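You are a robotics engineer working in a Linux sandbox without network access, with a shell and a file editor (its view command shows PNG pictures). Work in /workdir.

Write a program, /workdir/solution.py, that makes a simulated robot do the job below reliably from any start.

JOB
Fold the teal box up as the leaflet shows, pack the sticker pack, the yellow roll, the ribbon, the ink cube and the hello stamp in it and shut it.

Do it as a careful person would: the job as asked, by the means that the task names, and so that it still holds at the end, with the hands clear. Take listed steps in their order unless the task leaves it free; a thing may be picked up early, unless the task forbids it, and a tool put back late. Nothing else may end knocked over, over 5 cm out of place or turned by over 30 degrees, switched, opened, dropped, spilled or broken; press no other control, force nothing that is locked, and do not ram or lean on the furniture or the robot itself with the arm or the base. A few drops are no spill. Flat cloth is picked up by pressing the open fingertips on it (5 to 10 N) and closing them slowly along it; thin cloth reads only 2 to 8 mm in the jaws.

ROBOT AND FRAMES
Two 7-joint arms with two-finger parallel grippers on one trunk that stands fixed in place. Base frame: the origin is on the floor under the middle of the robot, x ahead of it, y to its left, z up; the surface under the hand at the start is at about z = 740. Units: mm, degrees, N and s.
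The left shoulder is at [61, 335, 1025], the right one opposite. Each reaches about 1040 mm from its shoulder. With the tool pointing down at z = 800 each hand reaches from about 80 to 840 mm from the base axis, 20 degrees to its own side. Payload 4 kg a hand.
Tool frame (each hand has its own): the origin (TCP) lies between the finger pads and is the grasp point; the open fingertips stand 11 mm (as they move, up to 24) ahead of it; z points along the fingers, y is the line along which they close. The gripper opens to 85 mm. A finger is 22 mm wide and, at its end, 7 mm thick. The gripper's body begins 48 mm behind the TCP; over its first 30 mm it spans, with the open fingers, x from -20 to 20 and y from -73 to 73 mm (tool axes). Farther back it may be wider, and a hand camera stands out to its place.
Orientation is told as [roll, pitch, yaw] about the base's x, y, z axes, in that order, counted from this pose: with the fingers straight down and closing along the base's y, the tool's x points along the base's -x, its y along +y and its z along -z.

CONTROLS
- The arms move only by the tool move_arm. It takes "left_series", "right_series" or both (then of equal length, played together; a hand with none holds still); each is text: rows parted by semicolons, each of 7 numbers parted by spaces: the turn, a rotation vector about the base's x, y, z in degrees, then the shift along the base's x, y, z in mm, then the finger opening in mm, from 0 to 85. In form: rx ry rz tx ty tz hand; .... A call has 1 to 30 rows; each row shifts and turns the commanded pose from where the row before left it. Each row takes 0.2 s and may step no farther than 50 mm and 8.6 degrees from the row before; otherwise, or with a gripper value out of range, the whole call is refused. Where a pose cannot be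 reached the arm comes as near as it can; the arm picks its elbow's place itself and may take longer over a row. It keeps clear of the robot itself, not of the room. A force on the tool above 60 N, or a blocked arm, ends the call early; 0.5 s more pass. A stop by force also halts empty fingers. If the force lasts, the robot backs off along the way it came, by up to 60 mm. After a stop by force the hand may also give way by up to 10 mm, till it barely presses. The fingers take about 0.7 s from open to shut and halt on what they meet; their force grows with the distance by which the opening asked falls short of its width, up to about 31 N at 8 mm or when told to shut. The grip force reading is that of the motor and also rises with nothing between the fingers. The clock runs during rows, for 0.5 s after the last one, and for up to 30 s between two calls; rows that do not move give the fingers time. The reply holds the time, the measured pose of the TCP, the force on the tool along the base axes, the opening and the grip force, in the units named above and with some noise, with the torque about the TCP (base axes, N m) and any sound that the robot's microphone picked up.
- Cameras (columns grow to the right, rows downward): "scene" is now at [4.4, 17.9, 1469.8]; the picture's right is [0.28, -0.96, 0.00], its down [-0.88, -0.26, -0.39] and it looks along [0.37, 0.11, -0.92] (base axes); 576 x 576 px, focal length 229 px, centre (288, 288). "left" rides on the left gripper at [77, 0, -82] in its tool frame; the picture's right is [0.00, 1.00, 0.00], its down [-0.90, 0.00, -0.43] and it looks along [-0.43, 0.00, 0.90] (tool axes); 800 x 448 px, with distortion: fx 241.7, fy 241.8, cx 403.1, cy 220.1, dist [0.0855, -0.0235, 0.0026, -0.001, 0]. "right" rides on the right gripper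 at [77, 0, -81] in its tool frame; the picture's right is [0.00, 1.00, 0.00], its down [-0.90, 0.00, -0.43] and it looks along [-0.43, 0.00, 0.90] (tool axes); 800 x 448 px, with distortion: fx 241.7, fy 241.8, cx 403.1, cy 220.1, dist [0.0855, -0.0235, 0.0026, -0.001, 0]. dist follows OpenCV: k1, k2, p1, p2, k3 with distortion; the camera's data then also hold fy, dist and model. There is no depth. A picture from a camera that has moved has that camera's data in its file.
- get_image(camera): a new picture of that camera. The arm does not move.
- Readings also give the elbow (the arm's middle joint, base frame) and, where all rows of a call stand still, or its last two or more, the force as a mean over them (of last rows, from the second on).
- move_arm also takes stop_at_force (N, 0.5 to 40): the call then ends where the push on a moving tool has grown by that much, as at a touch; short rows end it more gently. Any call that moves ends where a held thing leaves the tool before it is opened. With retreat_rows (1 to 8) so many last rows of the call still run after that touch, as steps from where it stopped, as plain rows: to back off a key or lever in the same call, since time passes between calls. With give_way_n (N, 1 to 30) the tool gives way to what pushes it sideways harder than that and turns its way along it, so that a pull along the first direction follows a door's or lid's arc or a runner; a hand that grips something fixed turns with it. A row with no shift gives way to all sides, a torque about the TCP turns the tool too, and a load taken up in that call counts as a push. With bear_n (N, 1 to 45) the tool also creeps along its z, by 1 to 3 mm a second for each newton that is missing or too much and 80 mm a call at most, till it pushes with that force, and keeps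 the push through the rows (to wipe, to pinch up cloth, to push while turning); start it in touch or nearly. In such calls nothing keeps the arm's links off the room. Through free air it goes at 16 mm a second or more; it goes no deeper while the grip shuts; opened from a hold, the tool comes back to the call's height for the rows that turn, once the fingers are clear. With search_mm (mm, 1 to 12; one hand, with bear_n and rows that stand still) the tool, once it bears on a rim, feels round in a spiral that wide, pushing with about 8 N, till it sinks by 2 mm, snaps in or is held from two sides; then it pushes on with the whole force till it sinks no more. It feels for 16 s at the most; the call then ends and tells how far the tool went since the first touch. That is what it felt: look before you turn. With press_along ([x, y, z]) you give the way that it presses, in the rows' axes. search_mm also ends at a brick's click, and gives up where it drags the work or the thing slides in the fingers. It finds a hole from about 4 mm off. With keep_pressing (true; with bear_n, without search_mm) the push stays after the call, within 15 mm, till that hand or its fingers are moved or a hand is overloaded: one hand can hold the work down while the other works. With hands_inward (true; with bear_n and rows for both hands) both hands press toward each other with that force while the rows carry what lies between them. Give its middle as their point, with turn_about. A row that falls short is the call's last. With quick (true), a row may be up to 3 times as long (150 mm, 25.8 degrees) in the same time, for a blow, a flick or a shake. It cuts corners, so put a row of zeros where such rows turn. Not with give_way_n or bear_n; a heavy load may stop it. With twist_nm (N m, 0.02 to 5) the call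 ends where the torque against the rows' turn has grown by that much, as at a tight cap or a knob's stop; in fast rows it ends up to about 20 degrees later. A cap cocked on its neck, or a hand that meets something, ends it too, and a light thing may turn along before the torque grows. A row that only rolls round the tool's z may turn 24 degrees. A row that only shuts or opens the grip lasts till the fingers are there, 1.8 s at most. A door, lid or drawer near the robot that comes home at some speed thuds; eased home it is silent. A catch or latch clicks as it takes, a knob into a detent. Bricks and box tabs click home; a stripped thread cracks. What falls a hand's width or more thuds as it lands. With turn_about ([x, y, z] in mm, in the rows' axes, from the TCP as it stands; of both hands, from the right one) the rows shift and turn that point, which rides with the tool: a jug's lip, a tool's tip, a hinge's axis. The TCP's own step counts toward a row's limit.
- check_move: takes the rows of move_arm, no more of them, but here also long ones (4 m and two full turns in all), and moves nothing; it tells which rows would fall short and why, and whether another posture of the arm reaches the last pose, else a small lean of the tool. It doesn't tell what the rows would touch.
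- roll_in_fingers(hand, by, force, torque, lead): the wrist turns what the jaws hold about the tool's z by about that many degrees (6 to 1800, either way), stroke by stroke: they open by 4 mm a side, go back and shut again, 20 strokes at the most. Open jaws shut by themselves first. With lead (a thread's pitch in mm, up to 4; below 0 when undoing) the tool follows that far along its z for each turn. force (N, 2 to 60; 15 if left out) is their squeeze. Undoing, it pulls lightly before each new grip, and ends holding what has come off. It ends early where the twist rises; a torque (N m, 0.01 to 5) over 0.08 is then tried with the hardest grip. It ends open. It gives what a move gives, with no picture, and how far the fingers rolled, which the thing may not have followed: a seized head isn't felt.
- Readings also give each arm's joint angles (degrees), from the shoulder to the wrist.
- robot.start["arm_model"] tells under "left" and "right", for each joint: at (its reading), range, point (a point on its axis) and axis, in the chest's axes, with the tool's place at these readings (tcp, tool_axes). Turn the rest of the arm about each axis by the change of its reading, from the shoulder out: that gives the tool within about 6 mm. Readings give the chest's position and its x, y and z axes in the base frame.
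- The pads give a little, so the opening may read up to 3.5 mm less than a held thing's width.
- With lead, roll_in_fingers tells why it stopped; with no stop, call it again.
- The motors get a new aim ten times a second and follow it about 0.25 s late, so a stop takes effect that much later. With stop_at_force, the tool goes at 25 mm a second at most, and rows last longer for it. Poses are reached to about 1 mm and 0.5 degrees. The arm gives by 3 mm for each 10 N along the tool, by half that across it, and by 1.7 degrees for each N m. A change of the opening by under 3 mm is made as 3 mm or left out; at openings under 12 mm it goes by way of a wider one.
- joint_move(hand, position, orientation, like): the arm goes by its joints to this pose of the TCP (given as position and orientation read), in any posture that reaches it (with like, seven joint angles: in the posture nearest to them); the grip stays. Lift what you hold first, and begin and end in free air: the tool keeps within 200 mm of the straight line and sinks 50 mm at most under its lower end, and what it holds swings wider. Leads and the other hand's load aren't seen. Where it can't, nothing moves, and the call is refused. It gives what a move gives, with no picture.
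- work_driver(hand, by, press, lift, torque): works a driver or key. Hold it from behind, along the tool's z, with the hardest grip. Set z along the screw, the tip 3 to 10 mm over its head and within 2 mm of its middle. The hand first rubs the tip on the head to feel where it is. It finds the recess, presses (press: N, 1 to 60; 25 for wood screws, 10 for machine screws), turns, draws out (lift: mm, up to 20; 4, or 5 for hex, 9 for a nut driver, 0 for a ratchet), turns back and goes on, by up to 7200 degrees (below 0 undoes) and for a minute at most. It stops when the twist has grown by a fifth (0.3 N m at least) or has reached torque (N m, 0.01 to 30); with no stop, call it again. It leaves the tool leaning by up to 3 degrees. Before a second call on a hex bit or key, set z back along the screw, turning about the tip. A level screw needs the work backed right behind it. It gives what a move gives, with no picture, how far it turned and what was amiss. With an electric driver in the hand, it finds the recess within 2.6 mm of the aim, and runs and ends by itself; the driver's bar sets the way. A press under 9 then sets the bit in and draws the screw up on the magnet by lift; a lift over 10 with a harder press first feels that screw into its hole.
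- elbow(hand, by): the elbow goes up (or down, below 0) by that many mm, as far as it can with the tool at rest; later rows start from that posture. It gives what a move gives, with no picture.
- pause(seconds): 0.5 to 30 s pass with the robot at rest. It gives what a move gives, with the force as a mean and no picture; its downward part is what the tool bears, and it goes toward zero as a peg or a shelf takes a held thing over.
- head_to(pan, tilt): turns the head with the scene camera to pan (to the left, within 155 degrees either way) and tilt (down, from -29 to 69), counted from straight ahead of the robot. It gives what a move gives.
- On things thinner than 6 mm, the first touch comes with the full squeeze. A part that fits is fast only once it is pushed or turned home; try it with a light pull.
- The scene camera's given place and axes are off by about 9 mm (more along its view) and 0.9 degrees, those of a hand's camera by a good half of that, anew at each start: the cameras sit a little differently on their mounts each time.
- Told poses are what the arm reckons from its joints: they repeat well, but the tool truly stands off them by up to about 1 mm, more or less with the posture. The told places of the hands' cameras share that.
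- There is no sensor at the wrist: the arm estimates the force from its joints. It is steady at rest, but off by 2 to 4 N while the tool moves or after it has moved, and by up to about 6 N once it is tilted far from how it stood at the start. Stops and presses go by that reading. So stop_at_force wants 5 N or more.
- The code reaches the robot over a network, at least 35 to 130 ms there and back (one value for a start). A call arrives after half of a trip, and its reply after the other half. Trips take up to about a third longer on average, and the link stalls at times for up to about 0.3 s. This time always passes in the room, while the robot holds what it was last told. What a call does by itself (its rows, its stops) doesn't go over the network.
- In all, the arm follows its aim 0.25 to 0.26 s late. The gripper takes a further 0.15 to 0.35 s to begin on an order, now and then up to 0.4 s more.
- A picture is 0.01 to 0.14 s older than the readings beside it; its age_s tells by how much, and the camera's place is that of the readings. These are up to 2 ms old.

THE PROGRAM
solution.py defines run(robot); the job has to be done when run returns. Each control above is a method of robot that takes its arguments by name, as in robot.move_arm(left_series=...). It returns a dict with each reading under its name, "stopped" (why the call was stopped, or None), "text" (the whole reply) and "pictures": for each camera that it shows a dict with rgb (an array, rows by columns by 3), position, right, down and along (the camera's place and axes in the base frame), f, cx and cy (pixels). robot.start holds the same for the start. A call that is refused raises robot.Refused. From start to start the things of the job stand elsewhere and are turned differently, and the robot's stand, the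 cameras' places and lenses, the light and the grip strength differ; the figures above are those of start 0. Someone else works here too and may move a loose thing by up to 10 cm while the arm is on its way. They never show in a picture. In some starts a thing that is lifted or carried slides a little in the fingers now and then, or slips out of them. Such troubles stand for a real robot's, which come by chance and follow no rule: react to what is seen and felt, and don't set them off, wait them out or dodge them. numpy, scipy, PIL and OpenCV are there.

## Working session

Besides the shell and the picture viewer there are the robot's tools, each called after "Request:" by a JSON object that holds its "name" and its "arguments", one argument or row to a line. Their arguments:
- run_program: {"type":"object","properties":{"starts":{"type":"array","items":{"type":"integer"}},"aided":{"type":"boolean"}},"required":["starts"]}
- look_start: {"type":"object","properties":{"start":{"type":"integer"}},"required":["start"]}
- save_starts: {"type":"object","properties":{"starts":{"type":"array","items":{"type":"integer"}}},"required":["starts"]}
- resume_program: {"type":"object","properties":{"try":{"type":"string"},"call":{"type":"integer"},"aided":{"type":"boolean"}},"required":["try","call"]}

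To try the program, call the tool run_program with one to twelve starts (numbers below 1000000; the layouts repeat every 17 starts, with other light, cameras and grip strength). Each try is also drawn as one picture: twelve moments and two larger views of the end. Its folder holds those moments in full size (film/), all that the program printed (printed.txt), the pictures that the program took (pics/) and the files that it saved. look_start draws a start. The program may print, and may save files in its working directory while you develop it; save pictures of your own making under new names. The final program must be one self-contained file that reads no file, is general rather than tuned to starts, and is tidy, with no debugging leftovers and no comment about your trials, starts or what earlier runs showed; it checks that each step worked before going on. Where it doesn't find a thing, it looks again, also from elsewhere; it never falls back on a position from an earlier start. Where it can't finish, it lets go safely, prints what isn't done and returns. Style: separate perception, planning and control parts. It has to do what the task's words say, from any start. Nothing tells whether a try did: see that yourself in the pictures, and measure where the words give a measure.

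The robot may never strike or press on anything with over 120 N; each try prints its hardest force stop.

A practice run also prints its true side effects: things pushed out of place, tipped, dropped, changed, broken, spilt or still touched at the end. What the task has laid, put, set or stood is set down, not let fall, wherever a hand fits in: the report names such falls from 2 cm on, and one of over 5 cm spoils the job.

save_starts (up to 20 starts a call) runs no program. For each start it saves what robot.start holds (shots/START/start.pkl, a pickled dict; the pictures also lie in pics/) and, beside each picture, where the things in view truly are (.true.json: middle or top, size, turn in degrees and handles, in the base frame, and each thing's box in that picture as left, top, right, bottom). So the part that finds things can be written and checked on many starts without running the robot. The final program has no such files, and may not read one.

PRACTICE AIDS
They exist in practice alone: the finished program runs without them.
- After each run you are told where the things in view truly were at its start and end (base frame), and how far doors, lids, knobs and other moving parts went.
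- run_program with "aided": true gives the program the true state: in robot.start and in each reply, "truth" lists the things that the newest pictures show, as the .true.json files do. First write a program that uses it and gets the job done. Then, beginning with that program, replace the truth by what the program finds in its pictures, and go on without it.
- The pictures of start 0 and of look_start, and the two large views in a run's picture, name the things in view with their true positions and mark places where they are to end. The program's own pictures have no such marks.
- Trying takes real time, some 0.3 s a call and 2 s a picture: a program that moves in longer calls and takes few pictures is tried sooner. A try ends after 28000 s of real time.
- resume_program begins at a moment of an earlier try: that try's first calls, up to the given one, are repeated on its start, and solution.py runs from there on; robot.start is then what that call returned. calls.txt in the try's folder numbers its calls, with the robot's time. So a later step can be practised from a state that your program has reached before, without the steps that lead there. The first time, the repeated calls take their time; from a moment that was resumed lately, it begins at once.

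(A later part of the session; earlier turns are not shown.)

```bash
cd /workdir; cat src/p2_planning.py
```

```text
# ======================================================================================
# Planning
# ======================================================================================
# A pose holds the TCP, the attitude (yaw, lean toward +u, lean toward +v) and the opening, in
# the box frame.  A part that is None stays as it is.

Pose = namedtuple('Pose', 'position attitude width', defaults=(None, None, None))
STILL = Pose()
POINTING_DOWN = np.diag([-1.0, 1.0, -1.0])
SHOULDERS = {LEFT: vec(61, 335, 1025), RIGHT: vec(61, -335, 1025)}
SIGNS = {LEFT: 1, RIGHT: -1}
WRIST_BEHIND_TCP = 310


def tool_axes(attitude):
    yaw, lean_u, lean_v = attitude
    return rotation((-lean_v, lean_u, 0)) @ about_z(yaw) @ POINTING_DOWN


def attitude_of(axes, about_yaw):
    """The attitude of these tool axes, with the yaw within half a turn of `about_yaw`."""
    up = -axes[:, 2]
    leans = math.degrees(math.acos(np.clip(up[2], -1, 1))) * up[:2] / max(np.linalg.norm(up[:2]), 1e-9)
    roll = tool_axes((0, *leans)).T @ axes
    return vec(about_yaw + wrap(-math.degrees(math.atan2(roll[1, 0], roll[0, 0])) - about_yaw), *leans)


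def turned(attitude, angle):
    return vec(attitude[0] + angle, *(about_z(angle)[:2, :2] @ attitude[1:]))


def arm_to(hand, position, attitude):
    """The distance and the bearing from the shoulder to the wrist for a pose in the base frame."""
    arm = position - WRIST_BEHIND_TCP * tool_axes(attitude)[:, 2] - SHOULDERS[hand]
    return np.linalg.norm(arm), math.degrees(math.atan2(arm[1], arm[0]))


def within_reach(hand, box, pose):
    attitude = turned(vec(*pose.attitude), box.yaw)
    distance, bearing = arm_to(hand, box.to_base(pose.position), attitude)
    return 258 < distance < 712 and 30 < SIGNS[hand] * (attitude[0] - bearing) < 310


def tip_ahead(width):
    """How far the fingertips stand ahead of the TCP; they swing on 57.5 mm links."""
    return math.sqrt(57.5 ** 2 - (width / 2 - 5.5) ** 2) - 33


def finger_points(width):
    tip = tip_ahead(width)
    pads = [(x, s * (width / 2 + 7), tip - up) for x in (-11, 11) for s in (-1, 1) for up in range(0, 38, 2)]
    backs = [(x, s * (width / 2 + 13.5), tip - up) for x in (-7.5, 7.5) for s in (-1, 1) for up in range(6, 38, 2)]
    return np.array(pads + backs)


def tips_at(point, attitude, width=0):
    """The middle of the fingertips over a point and their lowest corner at its height."""
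    axes = tool_axes(attitude)
    position = vec(*point) - axes[:, 2] * tip_ahead(width)
    position[2] = point[2] - (finger_points(width) @ axes[2]).min()
    return Pose(position, attitude, width)


def pad_at(point, attitude, facing, width):
    """The lower edge of the pad that faces a direction at a point."""
    axes = tool_axes(attitude)
    edge = vec(0, -np.sign(axes[:, 1] @ facing) * width / 2, tip_ahead(width))
    return Pose(vec(*point) - axes @ edge, attitude, width)


def above(pose, z):
    return pose._replace(position=vec(*pose.position[:2], z))


def nudged(pose, *shift):
    return pose._replace(position=pose.position + vec(*shift))


# ---- folding -------------------------------------------------------------------------

class FlatFold:
    """A panel that lies flat and is raised by its free edge with one pad of an open hand.

    The pad butts against the edge and prises it up by friction until the crease gives.  Then it
    sweeps the panel well past its place, since the card springs back.  All along the hand leans
    `away` from the hand that holds the card down.
    """

    def __init__(self, name, hand, hinge, out, length, yaw, away, leans, sweep, least, slide=0):
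        self.name, self.hand, self.length, self.yaw, self.leans = name, hand, length, yaw, leans
        self.hinge, self.out, self.away = vec(*hinge, 0), vec(*out, 0), vec(*away, 0)
        self.sweep, self.least, self.slide = sweep, least, slide

    def at(self, distance, z, lean=12, progress=0):
        aside = np.interp(progress, (0, 1), self.leans)
        point = self.hinge + distance * self.out + progress * self.slide * self.away + vec(0, 0, z + 11 * sind(aside))
        return pad_at(point, (self.yaw, *(lean * self.out + aside * self.away)[:2]), -self.out, 60)

    def ready(self):
        return self.at(self.length + 7, 12, 6)

    def pushing(self, depth):
        return self.at(self.length - depth, -2, 6)

    def prising(self, depth):
        """Up to 40 degrees with the push kept on, then back out."""
        lead = 1.5 - 2.5 * self.out[0]

        def pose(angle, depth, lead):
            radius = self.length - depth
            return self.at(radius * cosd(angle) - lead * sind(angle),
                           0.6 + radius * sind(angle) + lead * cosd(angle), 6)

        up = [pose(angle, depth, lead) for angle in range(0, 41, 4)]
        down = [pose(30, depth - 4, lead - 2), pose(22, depth - 5, lead / 2 - 2),
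                pose(16, depth - 6, lead / 2 - 3), pose(16, -4, 0)]
        return up + [STILL] * 2, down

    def lifting(self):
        rise = [self.at(self.length * cosd(a) - 8, max(2.8, self.length * sind(a) - 7))
                for a in (15, 20, 25, 32, 40, 50, 60)]
        return [self.at(self.length + 5, 2.5), self.at(self.length - 8, 2.5)] + rise

    def on_arc(self, angle):
        radius = self.length - 8
        return self.at(radius * cosd(angle) + 2 * sind(angle), 1.5 + radius * sind(angle) - 2 * cosd(angle),
                       progress=np.clip((angle - 60) / 50, 0, 1))

    def sweeping(self, top):
        return [self.on_arc(angle) for angle in (*range(70, top, 8), top)]

    def leaving(self, top):
        rest = 0.5 * top
        out = self.at(self.length * cosd(rest - 25) + 6, self.length - 6, progress=1)
        watch = nudged(above(out, 125), *(-self.out * 90 * abs(self.out[0])))
        return [self.on_arc(angle) for angle in range(top - 12, int(rest) + 10, -12)] + [out, above(out, 100), watch]

    def choices(self):
        """Where it may come to rest; a side's ears are bent outward on the way."""
        ears = [name for name, panel in PANELS.items() if panel.parent == self.name]
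        return [{self.name: angle, **dict.fromkeys(ears, bend)} for angle in range(0, 113, 4)
                for bend in ((-14, -25, -36) if ears and angle > 60 else (0,))]


class EarFold:
    """An ear of a standing side, swept round into the tray with the shut fingers."""

    def __init__(self, side, end, hand, attitude, sweep, least):
        self.name, self.hand, self.attitude, self.sweep, self.least = f'{side} {end} ear', hand, attitude, sweep, least
        self.su, self.sv = (1 if side == 'far' else -1), (1 if end == 'front' else -1)
        self.hinge = vec(88.5 * self.su, PANELS[self.name].point[1], 0)
        self.radius = 40 if end == 'front' else 35

    def at(self, angle, gap=0):
        along = vec(-self.su * sind(angle), self.sv * cosd(angle), 0)
        normal = vec(-self.su * cosd(angle), -self.sv * sind(angle), 0)
        pose = tips_at(self.hinge + self.radius * along + vec(0, 0, 22), self.attitude)
        points = pose.position + finger_points(0) @ tool_axes(self.attitude).T
        return nudged(pose, *(-normal * (((points[points[:, 2] < 45] - self.hinge) @ normal).max() + CARD / 2 + gap)))

    def ready(self):
        return self.at(-34, 7)

    def sweeping(self, top):
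        return [self.at(angle) for angle in (*range(-20, top, 15), top)]

    def leaving(self, top):
        out = self.at(72, 4)
        return [self.at(angle) for angle in range(top - 15, 75, -15)] + [out, above(out, 100)]

    def choices(self):
        return [{self.name: angle} for angle in range(-44, 121, 4)]


PARKING = {LEFT: vec(380, 560, TABLE_TOP + 260), RIGHT: vec(380, -560, TABLE_TOP + 260)}
Hold = namedtuple('Hold', 'hand pose')
HOLD_FRONT = Hold(LEFT, tips_at((0, 45, 4), (0, 0, 33)))
HOLD_BACK = Hold(RIGHT, tips_at((0, -45, 4), (-180, 0, -33)))
HOLD_BACK_WALL = Hold(RIGHT, tips_at((0, -106, 4), (-180, 0, -33)))
HOLD_LID = Hold(LEFT, tips_at((-4, -168, 4), (180, -8, 30)))

SIDES = {
    'far': (FlatFold('far side', RIGHT, (86, 0), (1, 0), 45, -270, (0, -1), (8, 16), 172, 76, 30), HOLD_FRONT),
    'near': (FlatFold('near side', LEFT, (-86, 2), (-1, 0), 45, 90, (0, 1), (8, 18), 172, 76, 30), HOLD_BACK),
}
EARS = (
    (EarFold('far', 'back', RIGHT, (-270, 0, -15), 168, 85), HOLD_FRONT),
    (EarFold('near', 'back', RIGHT, (-270, 15, -15), 168, 85), HOLD_FRONT),
    (EarFold('far', 'front', LEFT, (0, 0, 20), 155, 78), HOLD_BACK),
    (EarFold('near', 'front', LEFT, (0, 0, 15), 155, 78), HOLD_BACK),
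)
LID_FOLDS = (
    FlatFold('near wing', RIGHT, (-81, -214), (-1, 0), 38, -270, (0, -1), (12, 18), 168, 92),
    FlatFold('far wing', RIGHT, (81, -214), (1, 0), 38, -270, (0, -1), (12, 18), 168, 92),
    FlatFold('flap', RIGHT, (38, -277), (0, -1), 39, -180, (1, 0), (4, 12), 102, 45),
)

FRONT_EDGE = FlatFold('inner', LEFT, (0, 126.5), (0, 1), 48.5, 0, (1, 0), (0, 0), None, None)
FRONT_LOCKED = {'front': 89.5, 'rim': 81.5, 'inner': 97.5}
RIM_PRESSER = tips_at((44, 76.5, 48), (-180, 24, -5))


def outer_pad(v, z, lean, width, u=0):
    """The left hand astride the front wall, placed by the pad that is outside the tray."""
    return pad_at((u, v, z), (0, 0, lean), (0, -1, 0), width)


def curling_path():
    """Pushes the free edge of the front wall up and over, so that its creases give."""
    up = ((181, 2.5), (168, 2.5), (165, 12), (159, 24), (148, 39), (135, 51))
    over = ((118, 56), (102, 57), (86, 55), (72, 51), (62, 46), (58, 41))
    back = ((69, 56), (86, 62), (102, 65), (119, 64), (140, 60), (146, 62))
    return [[outer_pad(v, z, 12, 60) for v, z in part] for part in (up, over, back)]


def rolling_path():
    """Stands the front wall up and tucks the inner wall down, till both lie between the pads."""
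    start = ((170, 33, 40, 40),)
    over = ((128, 23, 40, 40), (112, 25, 40, 40), (97, 30, 40, 40), (81, 32, 40, 40), (81, 33, 20, 37), (82, 33, 0, 35))
    down = ((83, 26, 0, 30), (83, 20, 0, 24), (83, 14, 0, 20), (83, 8, 0, 16), (83, 8, 0, 9))
    return [[outer_pad(*pose, u=-42) for pose in part] for part in (start, over, down)]


def front_choices():
    cracked = itertools.product((0, 8), (0, 8, 16), (0, 8, 16))
    curled = itertools.product(range(22, 58, 7), (8, 25, 42, 55), (10, 30, 50, 72))
    return [dict(zip(FRONT_LOCKED, angles)) for angles in (*cracked, *curled)] + [FRONT_LOCKED]


def tray_lifter(angle, push):
    """The shut fingertips against the front wall, with the tray tipped up by an angle."""
    normal, up = vec(0, cosd(angle), sind(angle)), vec(0, -sind(angle), cosd(angle))
    point, attitude = vec(0, -81, CARD / 2) + (163.5 - push) * normal + 22 * up, (90, 0, 35 - angle / 9)
    axes = tool_axes(attitude)
    position = point - axes[:, 2] * tip_ahead(0)
    return Pose(position - normal * ((position + finger_points(0) @ axes.T - point) @ normal).min(), attitude, 0)


def on_rim(angle, down=0):
    """The shut fingertips on top of the front wall, with the tray tipped up by an angle."""
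    lean = 25 - angle / 4
    v, z = vec(-81, CARD / 2) + 160 * vec(cosd(angle), sind(angle)) + 46.5 * vec(-sind(angle), cosd(angle))
    return tips_at((0, v - 11 * cosd(lean) * (1 - angle / 60), z - down), (260, 0, lean))


def lid_point(back, lid, distance, out):
    """A point on the lid's middle line, `out` above its middle plane."""
    along, normal = vec(0, -cosd(back + lid), sind(back + lid)), vec(0, -sind(back + lid), -cosd(back + lid))
    return vec(0, -81 - 45 * cosd(back), CARD / 2 + 45 * sind(back)) + distance * along + out * normal


def lid_pusher(back, lid, distance, lean, gap=0):
    """The wide open hand with the back of its front fingertip on the lid."""
    attitude, tip = (-180, 0, -lean), tip_ahead(85)
    axes, normal = tool_axes(attitude), vec(0, -sind(back + lid), -cosd(back + lid))
    finger = np.array([(0, -42.5, tip), (0, -49.5, tip), (0, -56, tip - 6)]) @ axes.T
    position = lid_point(back, lid, distance, CARD / 2 + gap) - finger[1]
    return Pose(position - normal * ((finger - finger[1]) @ normal).min(), attitude, 85)


def braced_pusher(lid, gap=0):
    """The front fingertip on the lid while the rear pad keeps the back wall upright."""
    pose = lid_pusher(90, lid, 85, 98 - lid, gap)
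    rear = pose.position + tool_axes(pose.attitude) @ vec(0, 42.5, tip_ahead(85))
    return lid_pusher(90, lid, 85 + (-82.8 - rear[1]) / sind(lid), 98 - lid, gap)


def lid_path(back, lid):
    """From beside the open lid to half shut."""
    start = lid_pusher(back - 2, lid - 2, 140, 38, gap=14) if lid < 20 else lid_pusher(back - 2, lid - 2, 100, 40, gap=20)
    rising = [lid_pusher(b, lid, np.interp(b, (74, 85, 90), (142, 130, 115)) if lid < 20 else 100, 39)
              for b in (*range(int(back), 88, 6), 90)]
    closing = [lid_pusher(90, a, max(88, 115 - 1.2 * a), 40) for a in range(int(lid) + 5, 50, 5)]
    return start, rising + closing + [braced_pusher(52)]


def flap_pusher(lid, flap):
    """The shut fingertips against the flap's outside, but no lower than the top of the box."""
    slope = lid + flap
    point = lid_point(90, lid, 151, 0) + vec(0, 29 * sind(slope) - CARD / 2 * cosd(slope), 29 * cosd(slope) + CARD / 2 * sind(slope))
    return tips_at((0, point[1] + 11.5, max(52, point[2])), (260, 0, 2))


def lid_choices():
    ajar = [{'back': back, 'lid': lid, 'flap': 62} for back in range(38, 91, 7) for lid in range(0, 85, 7)]
    return ajar + [{'back': 88, 'lid': lid, 'flap': 86} for lid in range(76, 98, 3)]


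# ---- where to work -------------------------------------------------------------------

def foot_near(table, y0, y1):
    """The least x of a leaflet's foot between two values of y."""
    points = [point for foot in table.leaflets for point in np.linspace(*foot, 30) if y0 <= point[1] <= y1]
    return min([point[0] for point in points], default=np.inf)


def first_side(box, table):
    """The side with more room at its edge, from the leaflet behind or the table's edge in front."""
    far, near = box.to_base([(131, 0, 0), (-131, 0, 0)])
    far_room = foot_near(table, far[1] - 130, far[1] + 60) - far[0] - 42
    return 'far' if far_room > min(20, near[0] - table.near - 22) else 'near'


def work_place(box, table, things, front_room):
    """A place within both arms' reach that leaves `front_room` (u, v pairs) free of the things."""
    x = min(max(425, table.near + 152), foot_near(table, -570, -90) - 180)
    y = -240 - 0.4 * max(0, 425 - x)
    for thing in things:
        for point in thing.outline():
            y = min([y] + [point[1] - v for u, v in front_room if abs(point[0] - x) < u + 8])
    return box.moved(x, max(y, table.right + 341), 0)


ROOM_TO_FOLD = ((20, 208), (90, 188), (150, 150))
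ROOM_TO_TIP = ((20, 125), (95, 100))


def sliding_path(box, goal, grip, obstacles):
    """Places through which the box is slid by its point `grip` with the least rubbing on things."""
    outline = box.from_base(np.vstack(panel_corners(box)))
    outline = np.vstack([np.linspace(a, b, 8) for a, b in zip(outline, np.roll(outline, -1, 0))])

    def clearance_along(path):
        gaps = []
        for a, b in zip([box] + path, path):
            for share in np.linspace(0.1, 1, 10):
                yaw = a.yaw + share * (b.yaw - a.yaw)
                held = (1 - share) * a.to_base(grip) + share * b.to_base(grip)
                points = (outline - grip) @ about_z(yaw).T + held
                gaps.append(np.linalg.norm(points[:, None, :2] - obstacles[:, :2], axis=2).min(initial=15))
        return sum(gaps) / len(gaps) + min(gaps)

    backed_off = [[box.moved(*box.to_base((0, -back, 0))[:2], box.yaw), goal] for back in (25, 50)]
    return max([[goal]] + backed_off, key=lambda path: clearance_along(path) - 0.5 * len(path))


# ---- packing -------------------------------------------------------------------------

Slot = namedtuple('Slot', 'u v yaw')
SLOTS = {
    'sticker pack': Slot(-30.5, 25, 0),
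    'yellow roll': Slot(43.5, 33, 135),
    'ribbon': Slot(47, -33.5, 0),
    'ink cube': Slot(-51, -38.5, 0),
    'hello stamp': Slot(-4, -40, 0),
}
FLOOR = (-73, 73), (-70, 66)
Transfer = namedtuple('Transfer', 'hand grasp place')


def in_slot(name, slot, box):
    return Thing(name, *box.to_base((slot.u, slot.v, CARD)), box.yaw + slot.yaw)


def is_packed(thing, box):
    """Whether the thing lies on the floor of the tray, clear of where the wings and the flap go."""
    points = box.from_base(thing.corners())
    return all(low <= points[:, k].min() and points[:, k].max() <= high for k, (low, high) in enumerate(FLOOR))


def free_slots(name, box, others):
    """The thing's own slot if it is free, then the other free places on the floor, nearest first."""
    own = SLOTS[name]
    grid = [Slot(u, v, yaw) for u in range(-54, 55, 6) for v in range(-54, 55, 6) for yaw in (0, 90)]
    taken = np.vstack([np.zeros((0, 3)), *map(thing_points, others)])
    for slot in [own] + sorted(grid, key=lambda s: math.hypot(s.u - own.u, s.v - own.v)):
        thing = in_slot(name, slot, box)
        gaps = np.linalg.norm(thing_points(thing)[:, None, :2] - taken[:, :2], axis=2)
        if is_packed(thing, box) and gaps.min(initial=np.inf) > 2.5 + 2.5 * (slot is not own):
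            yield slot


def thing_points(thing):
    """Points on a thing's top, close along its outline."""
    outline, middle = thing.outline(), vec(thing.x, thing.y)
    outline = np.vstack([np.linspace(a, b, math.ceil(math.dist(a, b) / 3), endpoint=False)
                         for a, b in zip(outline, np.roll(outline, -1, 0))])
    points = np.vstack([outline] + [middle + share * (outline[::3] - middle) for share in (0.75, 0.5, 0.2)])
    return np.c_[points, np.full(len(points), thing.z + thing.kind.height)]


def leaflet_points(table):
    points = [vec(*point, TABLE_TOP) + vec(LEAFLET_SLOPE * height + behind, 0, height)
              for foot in table.leaflets for point in np.linspace(*foot, 36)
              for height in np.linspace(10, LEAFLET_HEIGHT, 9) for behind in (-6, 40 * (height > 250))]
    return np.array(points).reshape(-1, 3)


def box_points(box):
    points = np.vstack([placed(box.frames(), EDGE_PANEL, EDGE_PLACE + vec(0, 0, face)) for face in (0, CARD)])
    return points[points[:, 2] > TABLE_TOP + 25]


def gripper_points(width):
    """The outline of the hand, level by level, in its tool frame."""
    def block(x0, x1, y0, y1, up):
        corners = np.array([(x0, y0), (x1, y0), (x1, y1), (x0, y1)])
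        sides = [np.linspace(a, b, 2 + int(np.abs(b - a).max() / (4 if up < 10 else 12)))
                 for a, b in zip(corners, np.roll(corners, -1, 0))]
        return [(x, y, tip_ahead(width) - up) for x, y in np.vstack(sides)]

    half, knuckle, points = width / 2, 63 + 15 * width / 85, []
    for s in (1, -1):
        points += block(-11, 11, s * half, s * (half + 7), 0) + block(-8, 8, s * half, s * (half + 13.5), 6)
        points += block(-14, 14, s * half, s * (half + 21), 42) + block(-19, 19, s * half, s * knuckle, 52)
    points += block(-42, 42, -30, 30, 90) + block(-57, 105, -22, 22, 95) + block(-47, 90, -55, 55, 155)
    return np.array(points)


def clearance(pose, obstacles, most=30):
    """The least level distance from the hand, coming down to a pose, to anything that high."""
    points = pose.position + gripper_points(pose.width) @ tool_axes(pose.attitude).T
    near = obstacles[np.linalg.norm(obstacles[:, :2] - pose.position[:2], axis=1) < 170]
    gaps = np.linalg.norm(points[:, None, :2] - near[:, :2], axis=2)
    return gaps[points[:, None, 2] < near[:, 2] + 3].min(initial=most)


def overflight(start, end, obstacles):
    """Poses along the line from start to end, raised where the hand would not clear the obstacles."""
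    count = 1 + int(max(math.dist(start.position, end.position) / 40, math.dist(start.attitude, end.attitude) / 20))
    poses = [Pose(p, a, end.width) for p, a in zip(np.linspace(start.position, end.position, count + 1),
                                                   np.linspace(start.attitude, end.attitude, count + 1))]
    hand, needs = gripper_points(60)[::3], []
    for pose in poses:
        points = pose.position + hand @ tool_axes(pose.attitude).T
        over = np.linalg.norm(points[:, None, :2] - obstacles[:, :2], axis=2) < 22
        needs.append(pose.position[2] + (obstacles[:, 2] + 22 - points[:, None, 2])[over].max(initial=-500))
    ridge = np.minimum(np.maximum.accumulate(needs), np.maximum.accumulate(needs[::-1])[::-1])
    path = [above(pose, max(pose.position[2], z)) for pose, z in zip(poses, ridge)]
    return path if any(ridge > [pose.position[2] for pose in poses]) else []


def grip_pose(thing, box, yaw, lean, play):
    """The hand round a thing's upper part, leaning about its closing line, with `play` at each pad."""
    point = box.from_base((thing.x, thing.y, thing.z + max(8, thing.kind.height - 12) - 11 * sind(abs(lean))))
    return tips_at(point, turned(vec(0, lean, 0), yaw), thing.kind.width)._replace(width=thing.kind.width + 2 * play)


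def plan_transfer(thing, slot, box, obstacles):
    """The hand and the poses with which a thing is best taken and set in its slot, or None."""
    obstacles = box.from_base(obstacles)
    target, kind = in_slot(thing.name, slot, box), thing.kind
    period = 15 if kind.round else 90 if kind.length == kind.width else 180
    options = []
    for hand, lean, end in itertools.product(HANDS, (0, 10, -10, 20, -20), slot.yaw + np.arange(-360, 361, 180)):
        place = grip_pose(target, box, end, lean, 3.5)
        room = clearance(place, obstacles, 4.5) if within_reach(hand, box, above(place, 90)) else 0
        if room < 2.5:
            continue
        for yaw, play in itertools.product(wrap(thing.yaw - box.yaw, period) + np.arange(-360, 361, period), (11, 5)):
            cost = abs(yaw - end) / 90 + abs(lean) / 4 + 6 * (hand == RIGHT) - play / 2 - 3 * room
            options.append((cost, Transfer(hand, grip_pose(thing, box, yaw, lean, play), place)))
    best, found = np.inf, None
    for cost, transfer in sorted(options, key=lambda option: option[0]):
        if cost - 18 > best:
            break
        if all(within_reach(transfer.hand, box, pose) for pose in (transfer.grasp, above(transfer.grasp, 130))):
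            room = clearance(transfer.grasp, obstacles, 18)
            if room > 2.5 and cost - room < best:
                best, found = cost - room, transfer
    return found


def way_out(pose, box, table):
    """The pose drawn back toward the robot till the hand can turn freely of the leaflets."""
    point = box.to_base(pose.position)
    point[0] = min(point[0], foot_near(table, point[1] - 260, point[1] + 130) - 115)
    return pose._replace(position=box.from_base(point))


def carrying_path(transfer, box, table):
    """Low over the table, then just over the wall."""
    grasp, place = transfer.grasp._replace(width=None), transfer.place._replace(width=None)
    high = nudged(place, 0, 0, 52)
    path = [nudged(grasp, 0, 0, 36)]
    path.append(way_out(path[0], box, table))
    shares = np.linspace(0, 1, 30)[:, None]
    line = path[1].position * (1 - shares) + above(high, path[1].position[2]).position * shares
    clear = np.flatnonzero(line[:, 1] > 170)
    if len(clear):
        share = shares[clear[-1]]
        path.append(Pose(line[clear[-1]], grasp.attitude * (1 - share) + place.attitude * share))
    if min(pose.position[1] for pose in path) < 150:
        path = [above(pose, high.position[2]) for pose in path]
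    return path + [above(path[-1], high.position[2]), high]
```

```bash
cd /workdir; sed -n 1,340p src/p3_control.py
```

```text
# ======================================================================================
# Control
# ======================================================================================

class Arms:
    """Moves the two hands through poses that are given in the frame of `box`."""

    def __init__(self, robot):
        self.robot, self.reading = robot, robot.start
        self.box = Box(0, 0, 0)
        self.aims, self.clicks = {}, 0
        for hand in HANDS:
            position = vec(*self.reading[hand + '_position'])
            bearing = arm_to(hand, position, (0, 0, 0))[1]
            yaw = bearing + SIGNS[hand] * (170 - self.reading[hand + '_joint angles'][6])
            self.aims[hand] = Pose(position, vec(yaw, 0, 0), min(85.0, self.width(hand)))
            self.take_measured(hand)

    def width(self, hand):
        return self.reading[hand + '_width']

    def force(self, hand):
        return vec(*self.reading[hand + '_ft_force']) @ about_z(self.box.yaw)

    def aim(self, hand):
        aim = self.aims[hand]
        return Pose(self.box.from_base(aim.position), turned(aim.attitude, -self.box.yaw))

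    def take_measured(self, hand):
        axes = Rotation.from_euler('xyz', self.reading[hand + '_orientation'], degrees=True).as_matrix()
        self.aims[hand] = self.aims[hand]._replace(
            position=vec(*self.reading[hand + '_position']),
            attitude=attitude_of(axes @ POINTING_DOWN, self.aims[hand].attitude[0]))

    def _rows(self, hand, poses, step):
        rows, last = [], self.aims[hand]
        for pose in poses:
            position = last.position if pose.position is None else self.box.to_base(pose.position)
            attitude = last.attitude if pose.attitude is None else turned(vec(*pose.attitude), self.box.yaw)
            width = last.width if pose.width is None else float(np.clip(pose.width, 0, 85))
            count = math.ceil(max(1, np.linalg.norm(position - last.position) / step,
                                  np.linalg.norm(attitude - last.attitude) / 7.5))
            rows += [Pose(p, a, width) for p, a in zip(np.linspace(last.position, position, count + 1)[1:],
                                                       np.linspace(last.attitude, attitude, count + 1)[1:])]
            last = rows[-1]
        return rows

    def _series(self, hand, rows):
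        texts = []
        for row in rows:
            last, self.aims[hand] = self.aims[hand], row
            turn = Rotation.from_matrix(tool_axes(row.attitude) @ tool_axes(last.attitude).T).as_rotvec(degrees=True)
            texts.append(' '.join(f'{value:.3f}' for value in (*turn, *(row.position - last.position), row.width)))
        return ';'.join(texts)

    def move(self, paths, step=45, carrying=False, **options):
        """Plays the hands' paths together.  Returns whether a touch ended it, if one was asked for."""
        rows = {hand: self._rows(hand, paths.get(hand, ()), step) for hand in HANDS}
        count = max(map(len, rows.values()))
        for hand in HANDS:
            rows[hand] += (rows[hand][-1:] or [self.aims[hand]]) * (count - len(rows[hand]))
        done = 0
        while done < count:
            before = dict(self.aims)
            series = {hand + '_series': self._series(hand, rows[hand][done:done + 30]) for hand in HANDS}
            try:
                self.reading = self.robot.move_arm(**series, **options)
            except self.robot.Refused as refusal:
                self.aims = before
                raise Setback(f'a move was refused: {refusal}')
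            self.clicks += self.reading['text'].partition('heard:')[2].partition('\n')[0].count('click')
            stop = self.reading['stopped'] or ''
            short = 'out of reach' in self.reading['text']
            if not stop and not short:
                done += 30
                continue
            row = re.search(r'row (\d+)', stop or self.reading['text'])
            done += int(row.group(1)) if row else 1
            misses = []
            for hand in HANDS:
                self.aims[hand] = aim = rows[hand][min(done, count) - 1]
                self.take_measured(hand)
                misses.append(math.dist(aim.position, self.aims[hand].position))
            if 'held thing left' in stop:
                if carrying:
                    raise Setback('it slipped out of the fingers')
                done -= 1
            elif short:
                if max(misses) > 25:
                    raise Setback('a pose was out of reach')
            elif 'stop_at_force' in options:
                return True
            else:
                raise Setback(stop)
        return False

    def go(self, hand, *poses, **options):
        return self.move({hand: poses}, **options)

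    def shift(self, hand, *shift, wait=0, **options):
        return self.go(hand, nudged(self.aim(hand), *shift), *[STILL] * wait, **options)

    def settle(self, hand, *poses, **options):
        """Ends in free air and takes up the small lag of the arm there."""
        self.go(hand, *poses, STILL, STILL, **options)
        self.aims[hand] = self.aims[hand]._replace(position=vec(*self.reading[hand + '_position']))

    def press(self, hand, force):
        """From just above the card, presses straight down on it, as far as the arm may be bent."""
        free, depth = self.force(hand), 13
        self.shift(hand, 0, 0, -depth, wait=2, step=4)
        for _ in range(4):
            felt = self.force(hand) - free
            aside = np.where(np.abs(felt[:2]) > 4, felt[:2], 0)
            deeper = min(np.clip((force - felt[2]) / 2, -3, 9), 30 - depth)
            if deeper < 1.5 and not aside.any():
                break
            depth += deeper
            self.shift(hand, *np.clip(aside / 2, -5, 5), -deeper, wait=2, step=4)
        if (self.force(hand) - free)[2] < force / 2:
            raise Setback('the card is not held down')


class Job:
    """The steps of the job.  Each is looked at afterwards and tried again if it did not work."""

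    TRIES = 4

    def __init__(self, robot):
        self.robot, self.arms = robot, Arms(robot)
        self.mounts, self.things = {}, {}
        self.table = self.clutter = self.hold = self.load = None

    @property
    def box(self):
        return self.arms.box

    @box.setter
    def box(self, box):
        self.arms.box = box

    # ---- looking ---------------------------------------------------------------------

    def view(self, camera):
        return View(camera, self.robot.get_image(camera=camera)['pictures'][camera], self.mounts.get(camera))

    def scene_views(self):
        """The scene from the head as it is, then turned to other sides."""
        yield self.view('scene')
        for pan, tilt in ((0, 62), (-25, 60), (25, 60), (0, 62)):
            self.robot.head_to(pan=pan, tilt=tilt)
            yield self.view('scene')

    def lookout(self, v, z, yaw):
        """A pose over the box's middle line from which to look down, with a yaw in the base frame."""
        point = self.box.to_base((0, v, z))
        point[0] = max(330, min(point[0], foot_near(self.table, -1000, 1000) - 125))
        return Pose(self.box.from_base(point), (yaw - self.box.yaw, 0, 0), 0)

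    def survey(self):
        """Finds the blank, calibrates the cameras on it and maps the table."""
        for scene in self.scene_views():
            box = search_box(scene, Box(450, -200, 0), range(-180, 180, 12))
            if box is None:
                continue
            self.box = search_box(scene, box, box.yaw + np.arange(-8, 9, 2))
            self.table = find_table(scene, self.box)
            if abs(self.box.yaw) > 60 or self.box.y > 50:
                raise Failure('the blank lies where the arms cannot work on it')
            views = [scene]
            for left_yaw, right_yaw, z in ((250, -90, 140), (180, -180, 100), (90, -265, 160)):
                self.arms.move({LEFT: [self.lookout(150, z, left_yaw), STILL],
                                RIGHT: [self.lookout(-170, z, right_yaw), STILL]})
                views += [self.view(hand) for hand in HANDS]
            box, mounts = calibrate(views, self.box)
            if min(agreement([view], box) for view in views) > 0.3:
                self.box, self.mounts = box, mounts
                self.table = find_table(scene, box)
                self.notice(scene)
                self.clutter = find_clutter(scene, box, self.table, self.things.values())
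                return
            self.stand_aside()
        raise Failure('the blank was not found')

    def measure(self, cameras=HANDS, choices=()):
        views = [self.view(camera) for camera in cameras]
        box = measure_box(views, self.box, choices)
        if agreement(views, box) < 0.3:
            raise Setback('the box is not where it was')
        self.box = box
        return views

    def find_box_again(self, choices):
        """Looks at the box from above and, if it has moved far, seeks it with the head."""
        scenes = self.scene_views()
        while True:
            self.travel({LEFT: self.lookout(150, 200, 180), RIGHT: self.lookout(-170, 200, -180)}, 200)
            try:
                return self.measure(choices=choices)
            except Setback:
                self.stand_aside()
                scene = next(scenes, None)
                if scene is None:
                    raise Failure('the box was lost from sight')
                box = search_box(scene, self.box, self.box.yaw + np.arange(-40, 41, 4))
                self.box = refine_box([scene], box, (6, 4, 2)) if box else self.box

    # ---- moving about ----------------------------------------------------------------

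    def let_go(self):
        if self.hold:
            hand, self.hold = self.hold.hand, None
            self.arms.go(hand, above(self.arms.aim(hand), 36), step=8)

    def flight(self, start, *poses):
        """The path through these poses that keeps over the box and whatever stands about."""
        obstacles = self.box.from_base(np.vstack([box_points(self.box)[::2], self.clutter]))
        path = []
        for pose in poses:
            pose = pose._replace(attitude=start.attitude if pose.attitude is None else vec(*pose.attitude))
            path += overflight(start, pose, obstacles) + [pose]
            start = pose
        return [pose for pose, following in zip(path, path[1:]) if following.position[2] != pose.position[2]
                or not np.allclose(following.position, pose.position)] + [path[-1], STILL]

    def travel(self, targets, height):
        """Lifts the hands and takes them above their target poses."""
        if self.hold and self.hold.hand in targets:
            self.let_go()
        lifts = {hand: above(self.arms.aim(hand), min(height, 130)) for hand in targets
                 if self.arms.aim(hand).position[2] < min(height, 130) - 1}
        self.arms.move({hand: [pose] for hand, pose in lifts.items()})
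        self.arms.move({hand: self.flight(self.arms.aim(hand), above(pose, height)) for hand, pose in targets.items()})

    def reach_over(self, hand, pose, height):
        """Takes a hand above a pose, by way of the room in front of the leaflets."""
        start, end = self.arms.aim(hand), above(pose, height)
        if np.abs(np.r_[start.position[:2] - end.position[:2], start.attitude - end.attitude]).max() < 20:
            return self.arms.go(hand, end, STILL)
        start = above(start, max(start.position[2], 105))
        detour = [way_out(pose, self.box, self.table) for pose in (start, end)]
        self.arms.go(hand, start, *self.flight(start, *detour, end))

    def stand_aside(self, hands=HANDS):
        """Takes hands up and out of the head's view of the table."""
        for hand in hands:
            pose = Pose(self.box.from_base(PARKING[hand]), vec(SIGNS[hand] * 180 - self.box.yaw, 0, 0))
            if np.linalg.norm(pose.position - self.arms.aim(hand).position) > 10:
                self.reach_over(hand, pose, pose.position[2])

    def achieve(self, what, done, act, choices=()):
        """Acts until the box is seen to be as it should."""
        for attempt in range(self.TRIES):
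            if done():
                return
            try:
                act(attempt)
                self.measure(choices=choices)
            except Setback as setback:
                print(f'{what}: {setback}')
                self.recover(choices)
        if not done():
            raise Failure(f'{what} did not work')

    def recover(self, choices=()):
        for _ in range(self.TRIES):
            try:
                self.release()
                return self.find_box_again(choices)
            except Setback as setback:
                print(f'drawing back: {setback}')
        raise Failure('the hands cannot draw back')

    def release(self):
        """Opens a hand that pinches something and lifts it, then the one that holds the card down."""
        self.put_back()
        arms = self.arms
        for hand in sorted(HANDS, key=lambda hand: arms.aims[hand].width == 0 and arms.width(hand) < 1.5):
            if arms.width(hand) > arms.aims[hand].width + 1.5:
                arms.go(hand, *[Pose(width=arms.width(hand) + 28)] * 4)
            if arms.aim(hand).position[2] < 150:
                arms.go(hand, above(arms.aim(hand), 150), step=15)
        self.hold = None

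    def get_set(self, hand, start, hold, height=105):
        """One hand above `start` and the other holding the card down, on a fresh look at the box."""
        for _ in range(self.TRIES):
            box = self.box
            self.travel({hand: start, **({} if self.hold is hold else {hold.hand: hold.pose})}, height)
            if self.hold is hold:
                return
            self.measure()
            if box.distance_to(self.box) < 10:
                box = self.box
                self.arms.go(hold.hand, above(hold.pose, 50))
                self.arms.settle(hold.hand, hold.pose._replace(position=hold.pose.position + vec(0, 0, 3)), step=12)
                self.hold = hold
                self.arms.press(hold.hand, 36)
                self.measure([hand])
                if box.distance_to(self.box) < 10:
                    return
                self.let_go()
        raise Setback('the box does not stay in place')

    # ---- folding ---------------------------------------------------------------------

    def crack(self, fold, force):
        """Prises a flat panel up until its crease gives."""
        arms, hand, helper = self.arms, fold.hand, other(fold.hand)
        arms.go(hand, above(fold.ready(), 50))
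        arms.settle(hand, fold.ready(), step=15)
        free, depth = arms.force(hand), 14
        arms.go(hand, fold.pushing(-7), fold.pushing(4), step=4)
        arms.move({hand: [fold.pushing(depth), STILL, STILL], helper: [nudged(arms.aim(helper), *(8 * fold.out))]}, step=3)
        missing = force - (arms.force(hand) - free) @ fold.out
        if missing > 1.5:
            depth += min(7, missing / 1.1)
            arms.go(hand, fold.pushing(depth), STILL, step=3)
        up, down = fold.prising(depth)
        arms.go(hand, *up, step=3)
        arms.move({hand: down, helper: [nudged(arms.aim(helper), *(-8 * fold.out))]}, step=4)

    def fold_flat(self, fold, hold, height=105):
        def act(attempt):
            self.get_set(fold.hand, fold.ready(), hold, height)
            if self.box.angle(fold.name) < 6:
                self.crack(fold, 19 + 3 * attempt)
            else:
                self.arms.settle(fold.hand, above(fold.ready(), 50), fold.ready(), step=15)
            top = fold.sweep + 2 * attempt * (self.box.angle(fold.name) > 30)
            self.arms.go(fold.hand, *fold.lifting(), step=5)
            self.arms.go(fold.hand, *fold.sweeping(top), *[STILL] * (15 if top > 120 else 2))
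            self.arms.go(fold.hand, *fold.leaving(top), step=14)

        self.achieve(f'folding the {fold.name}', lambda: self.box.angle(fold.name) >= fold.least, act, fold.choices())

    def fold_ear(self, ear, hold):
        def act(attempt):
```

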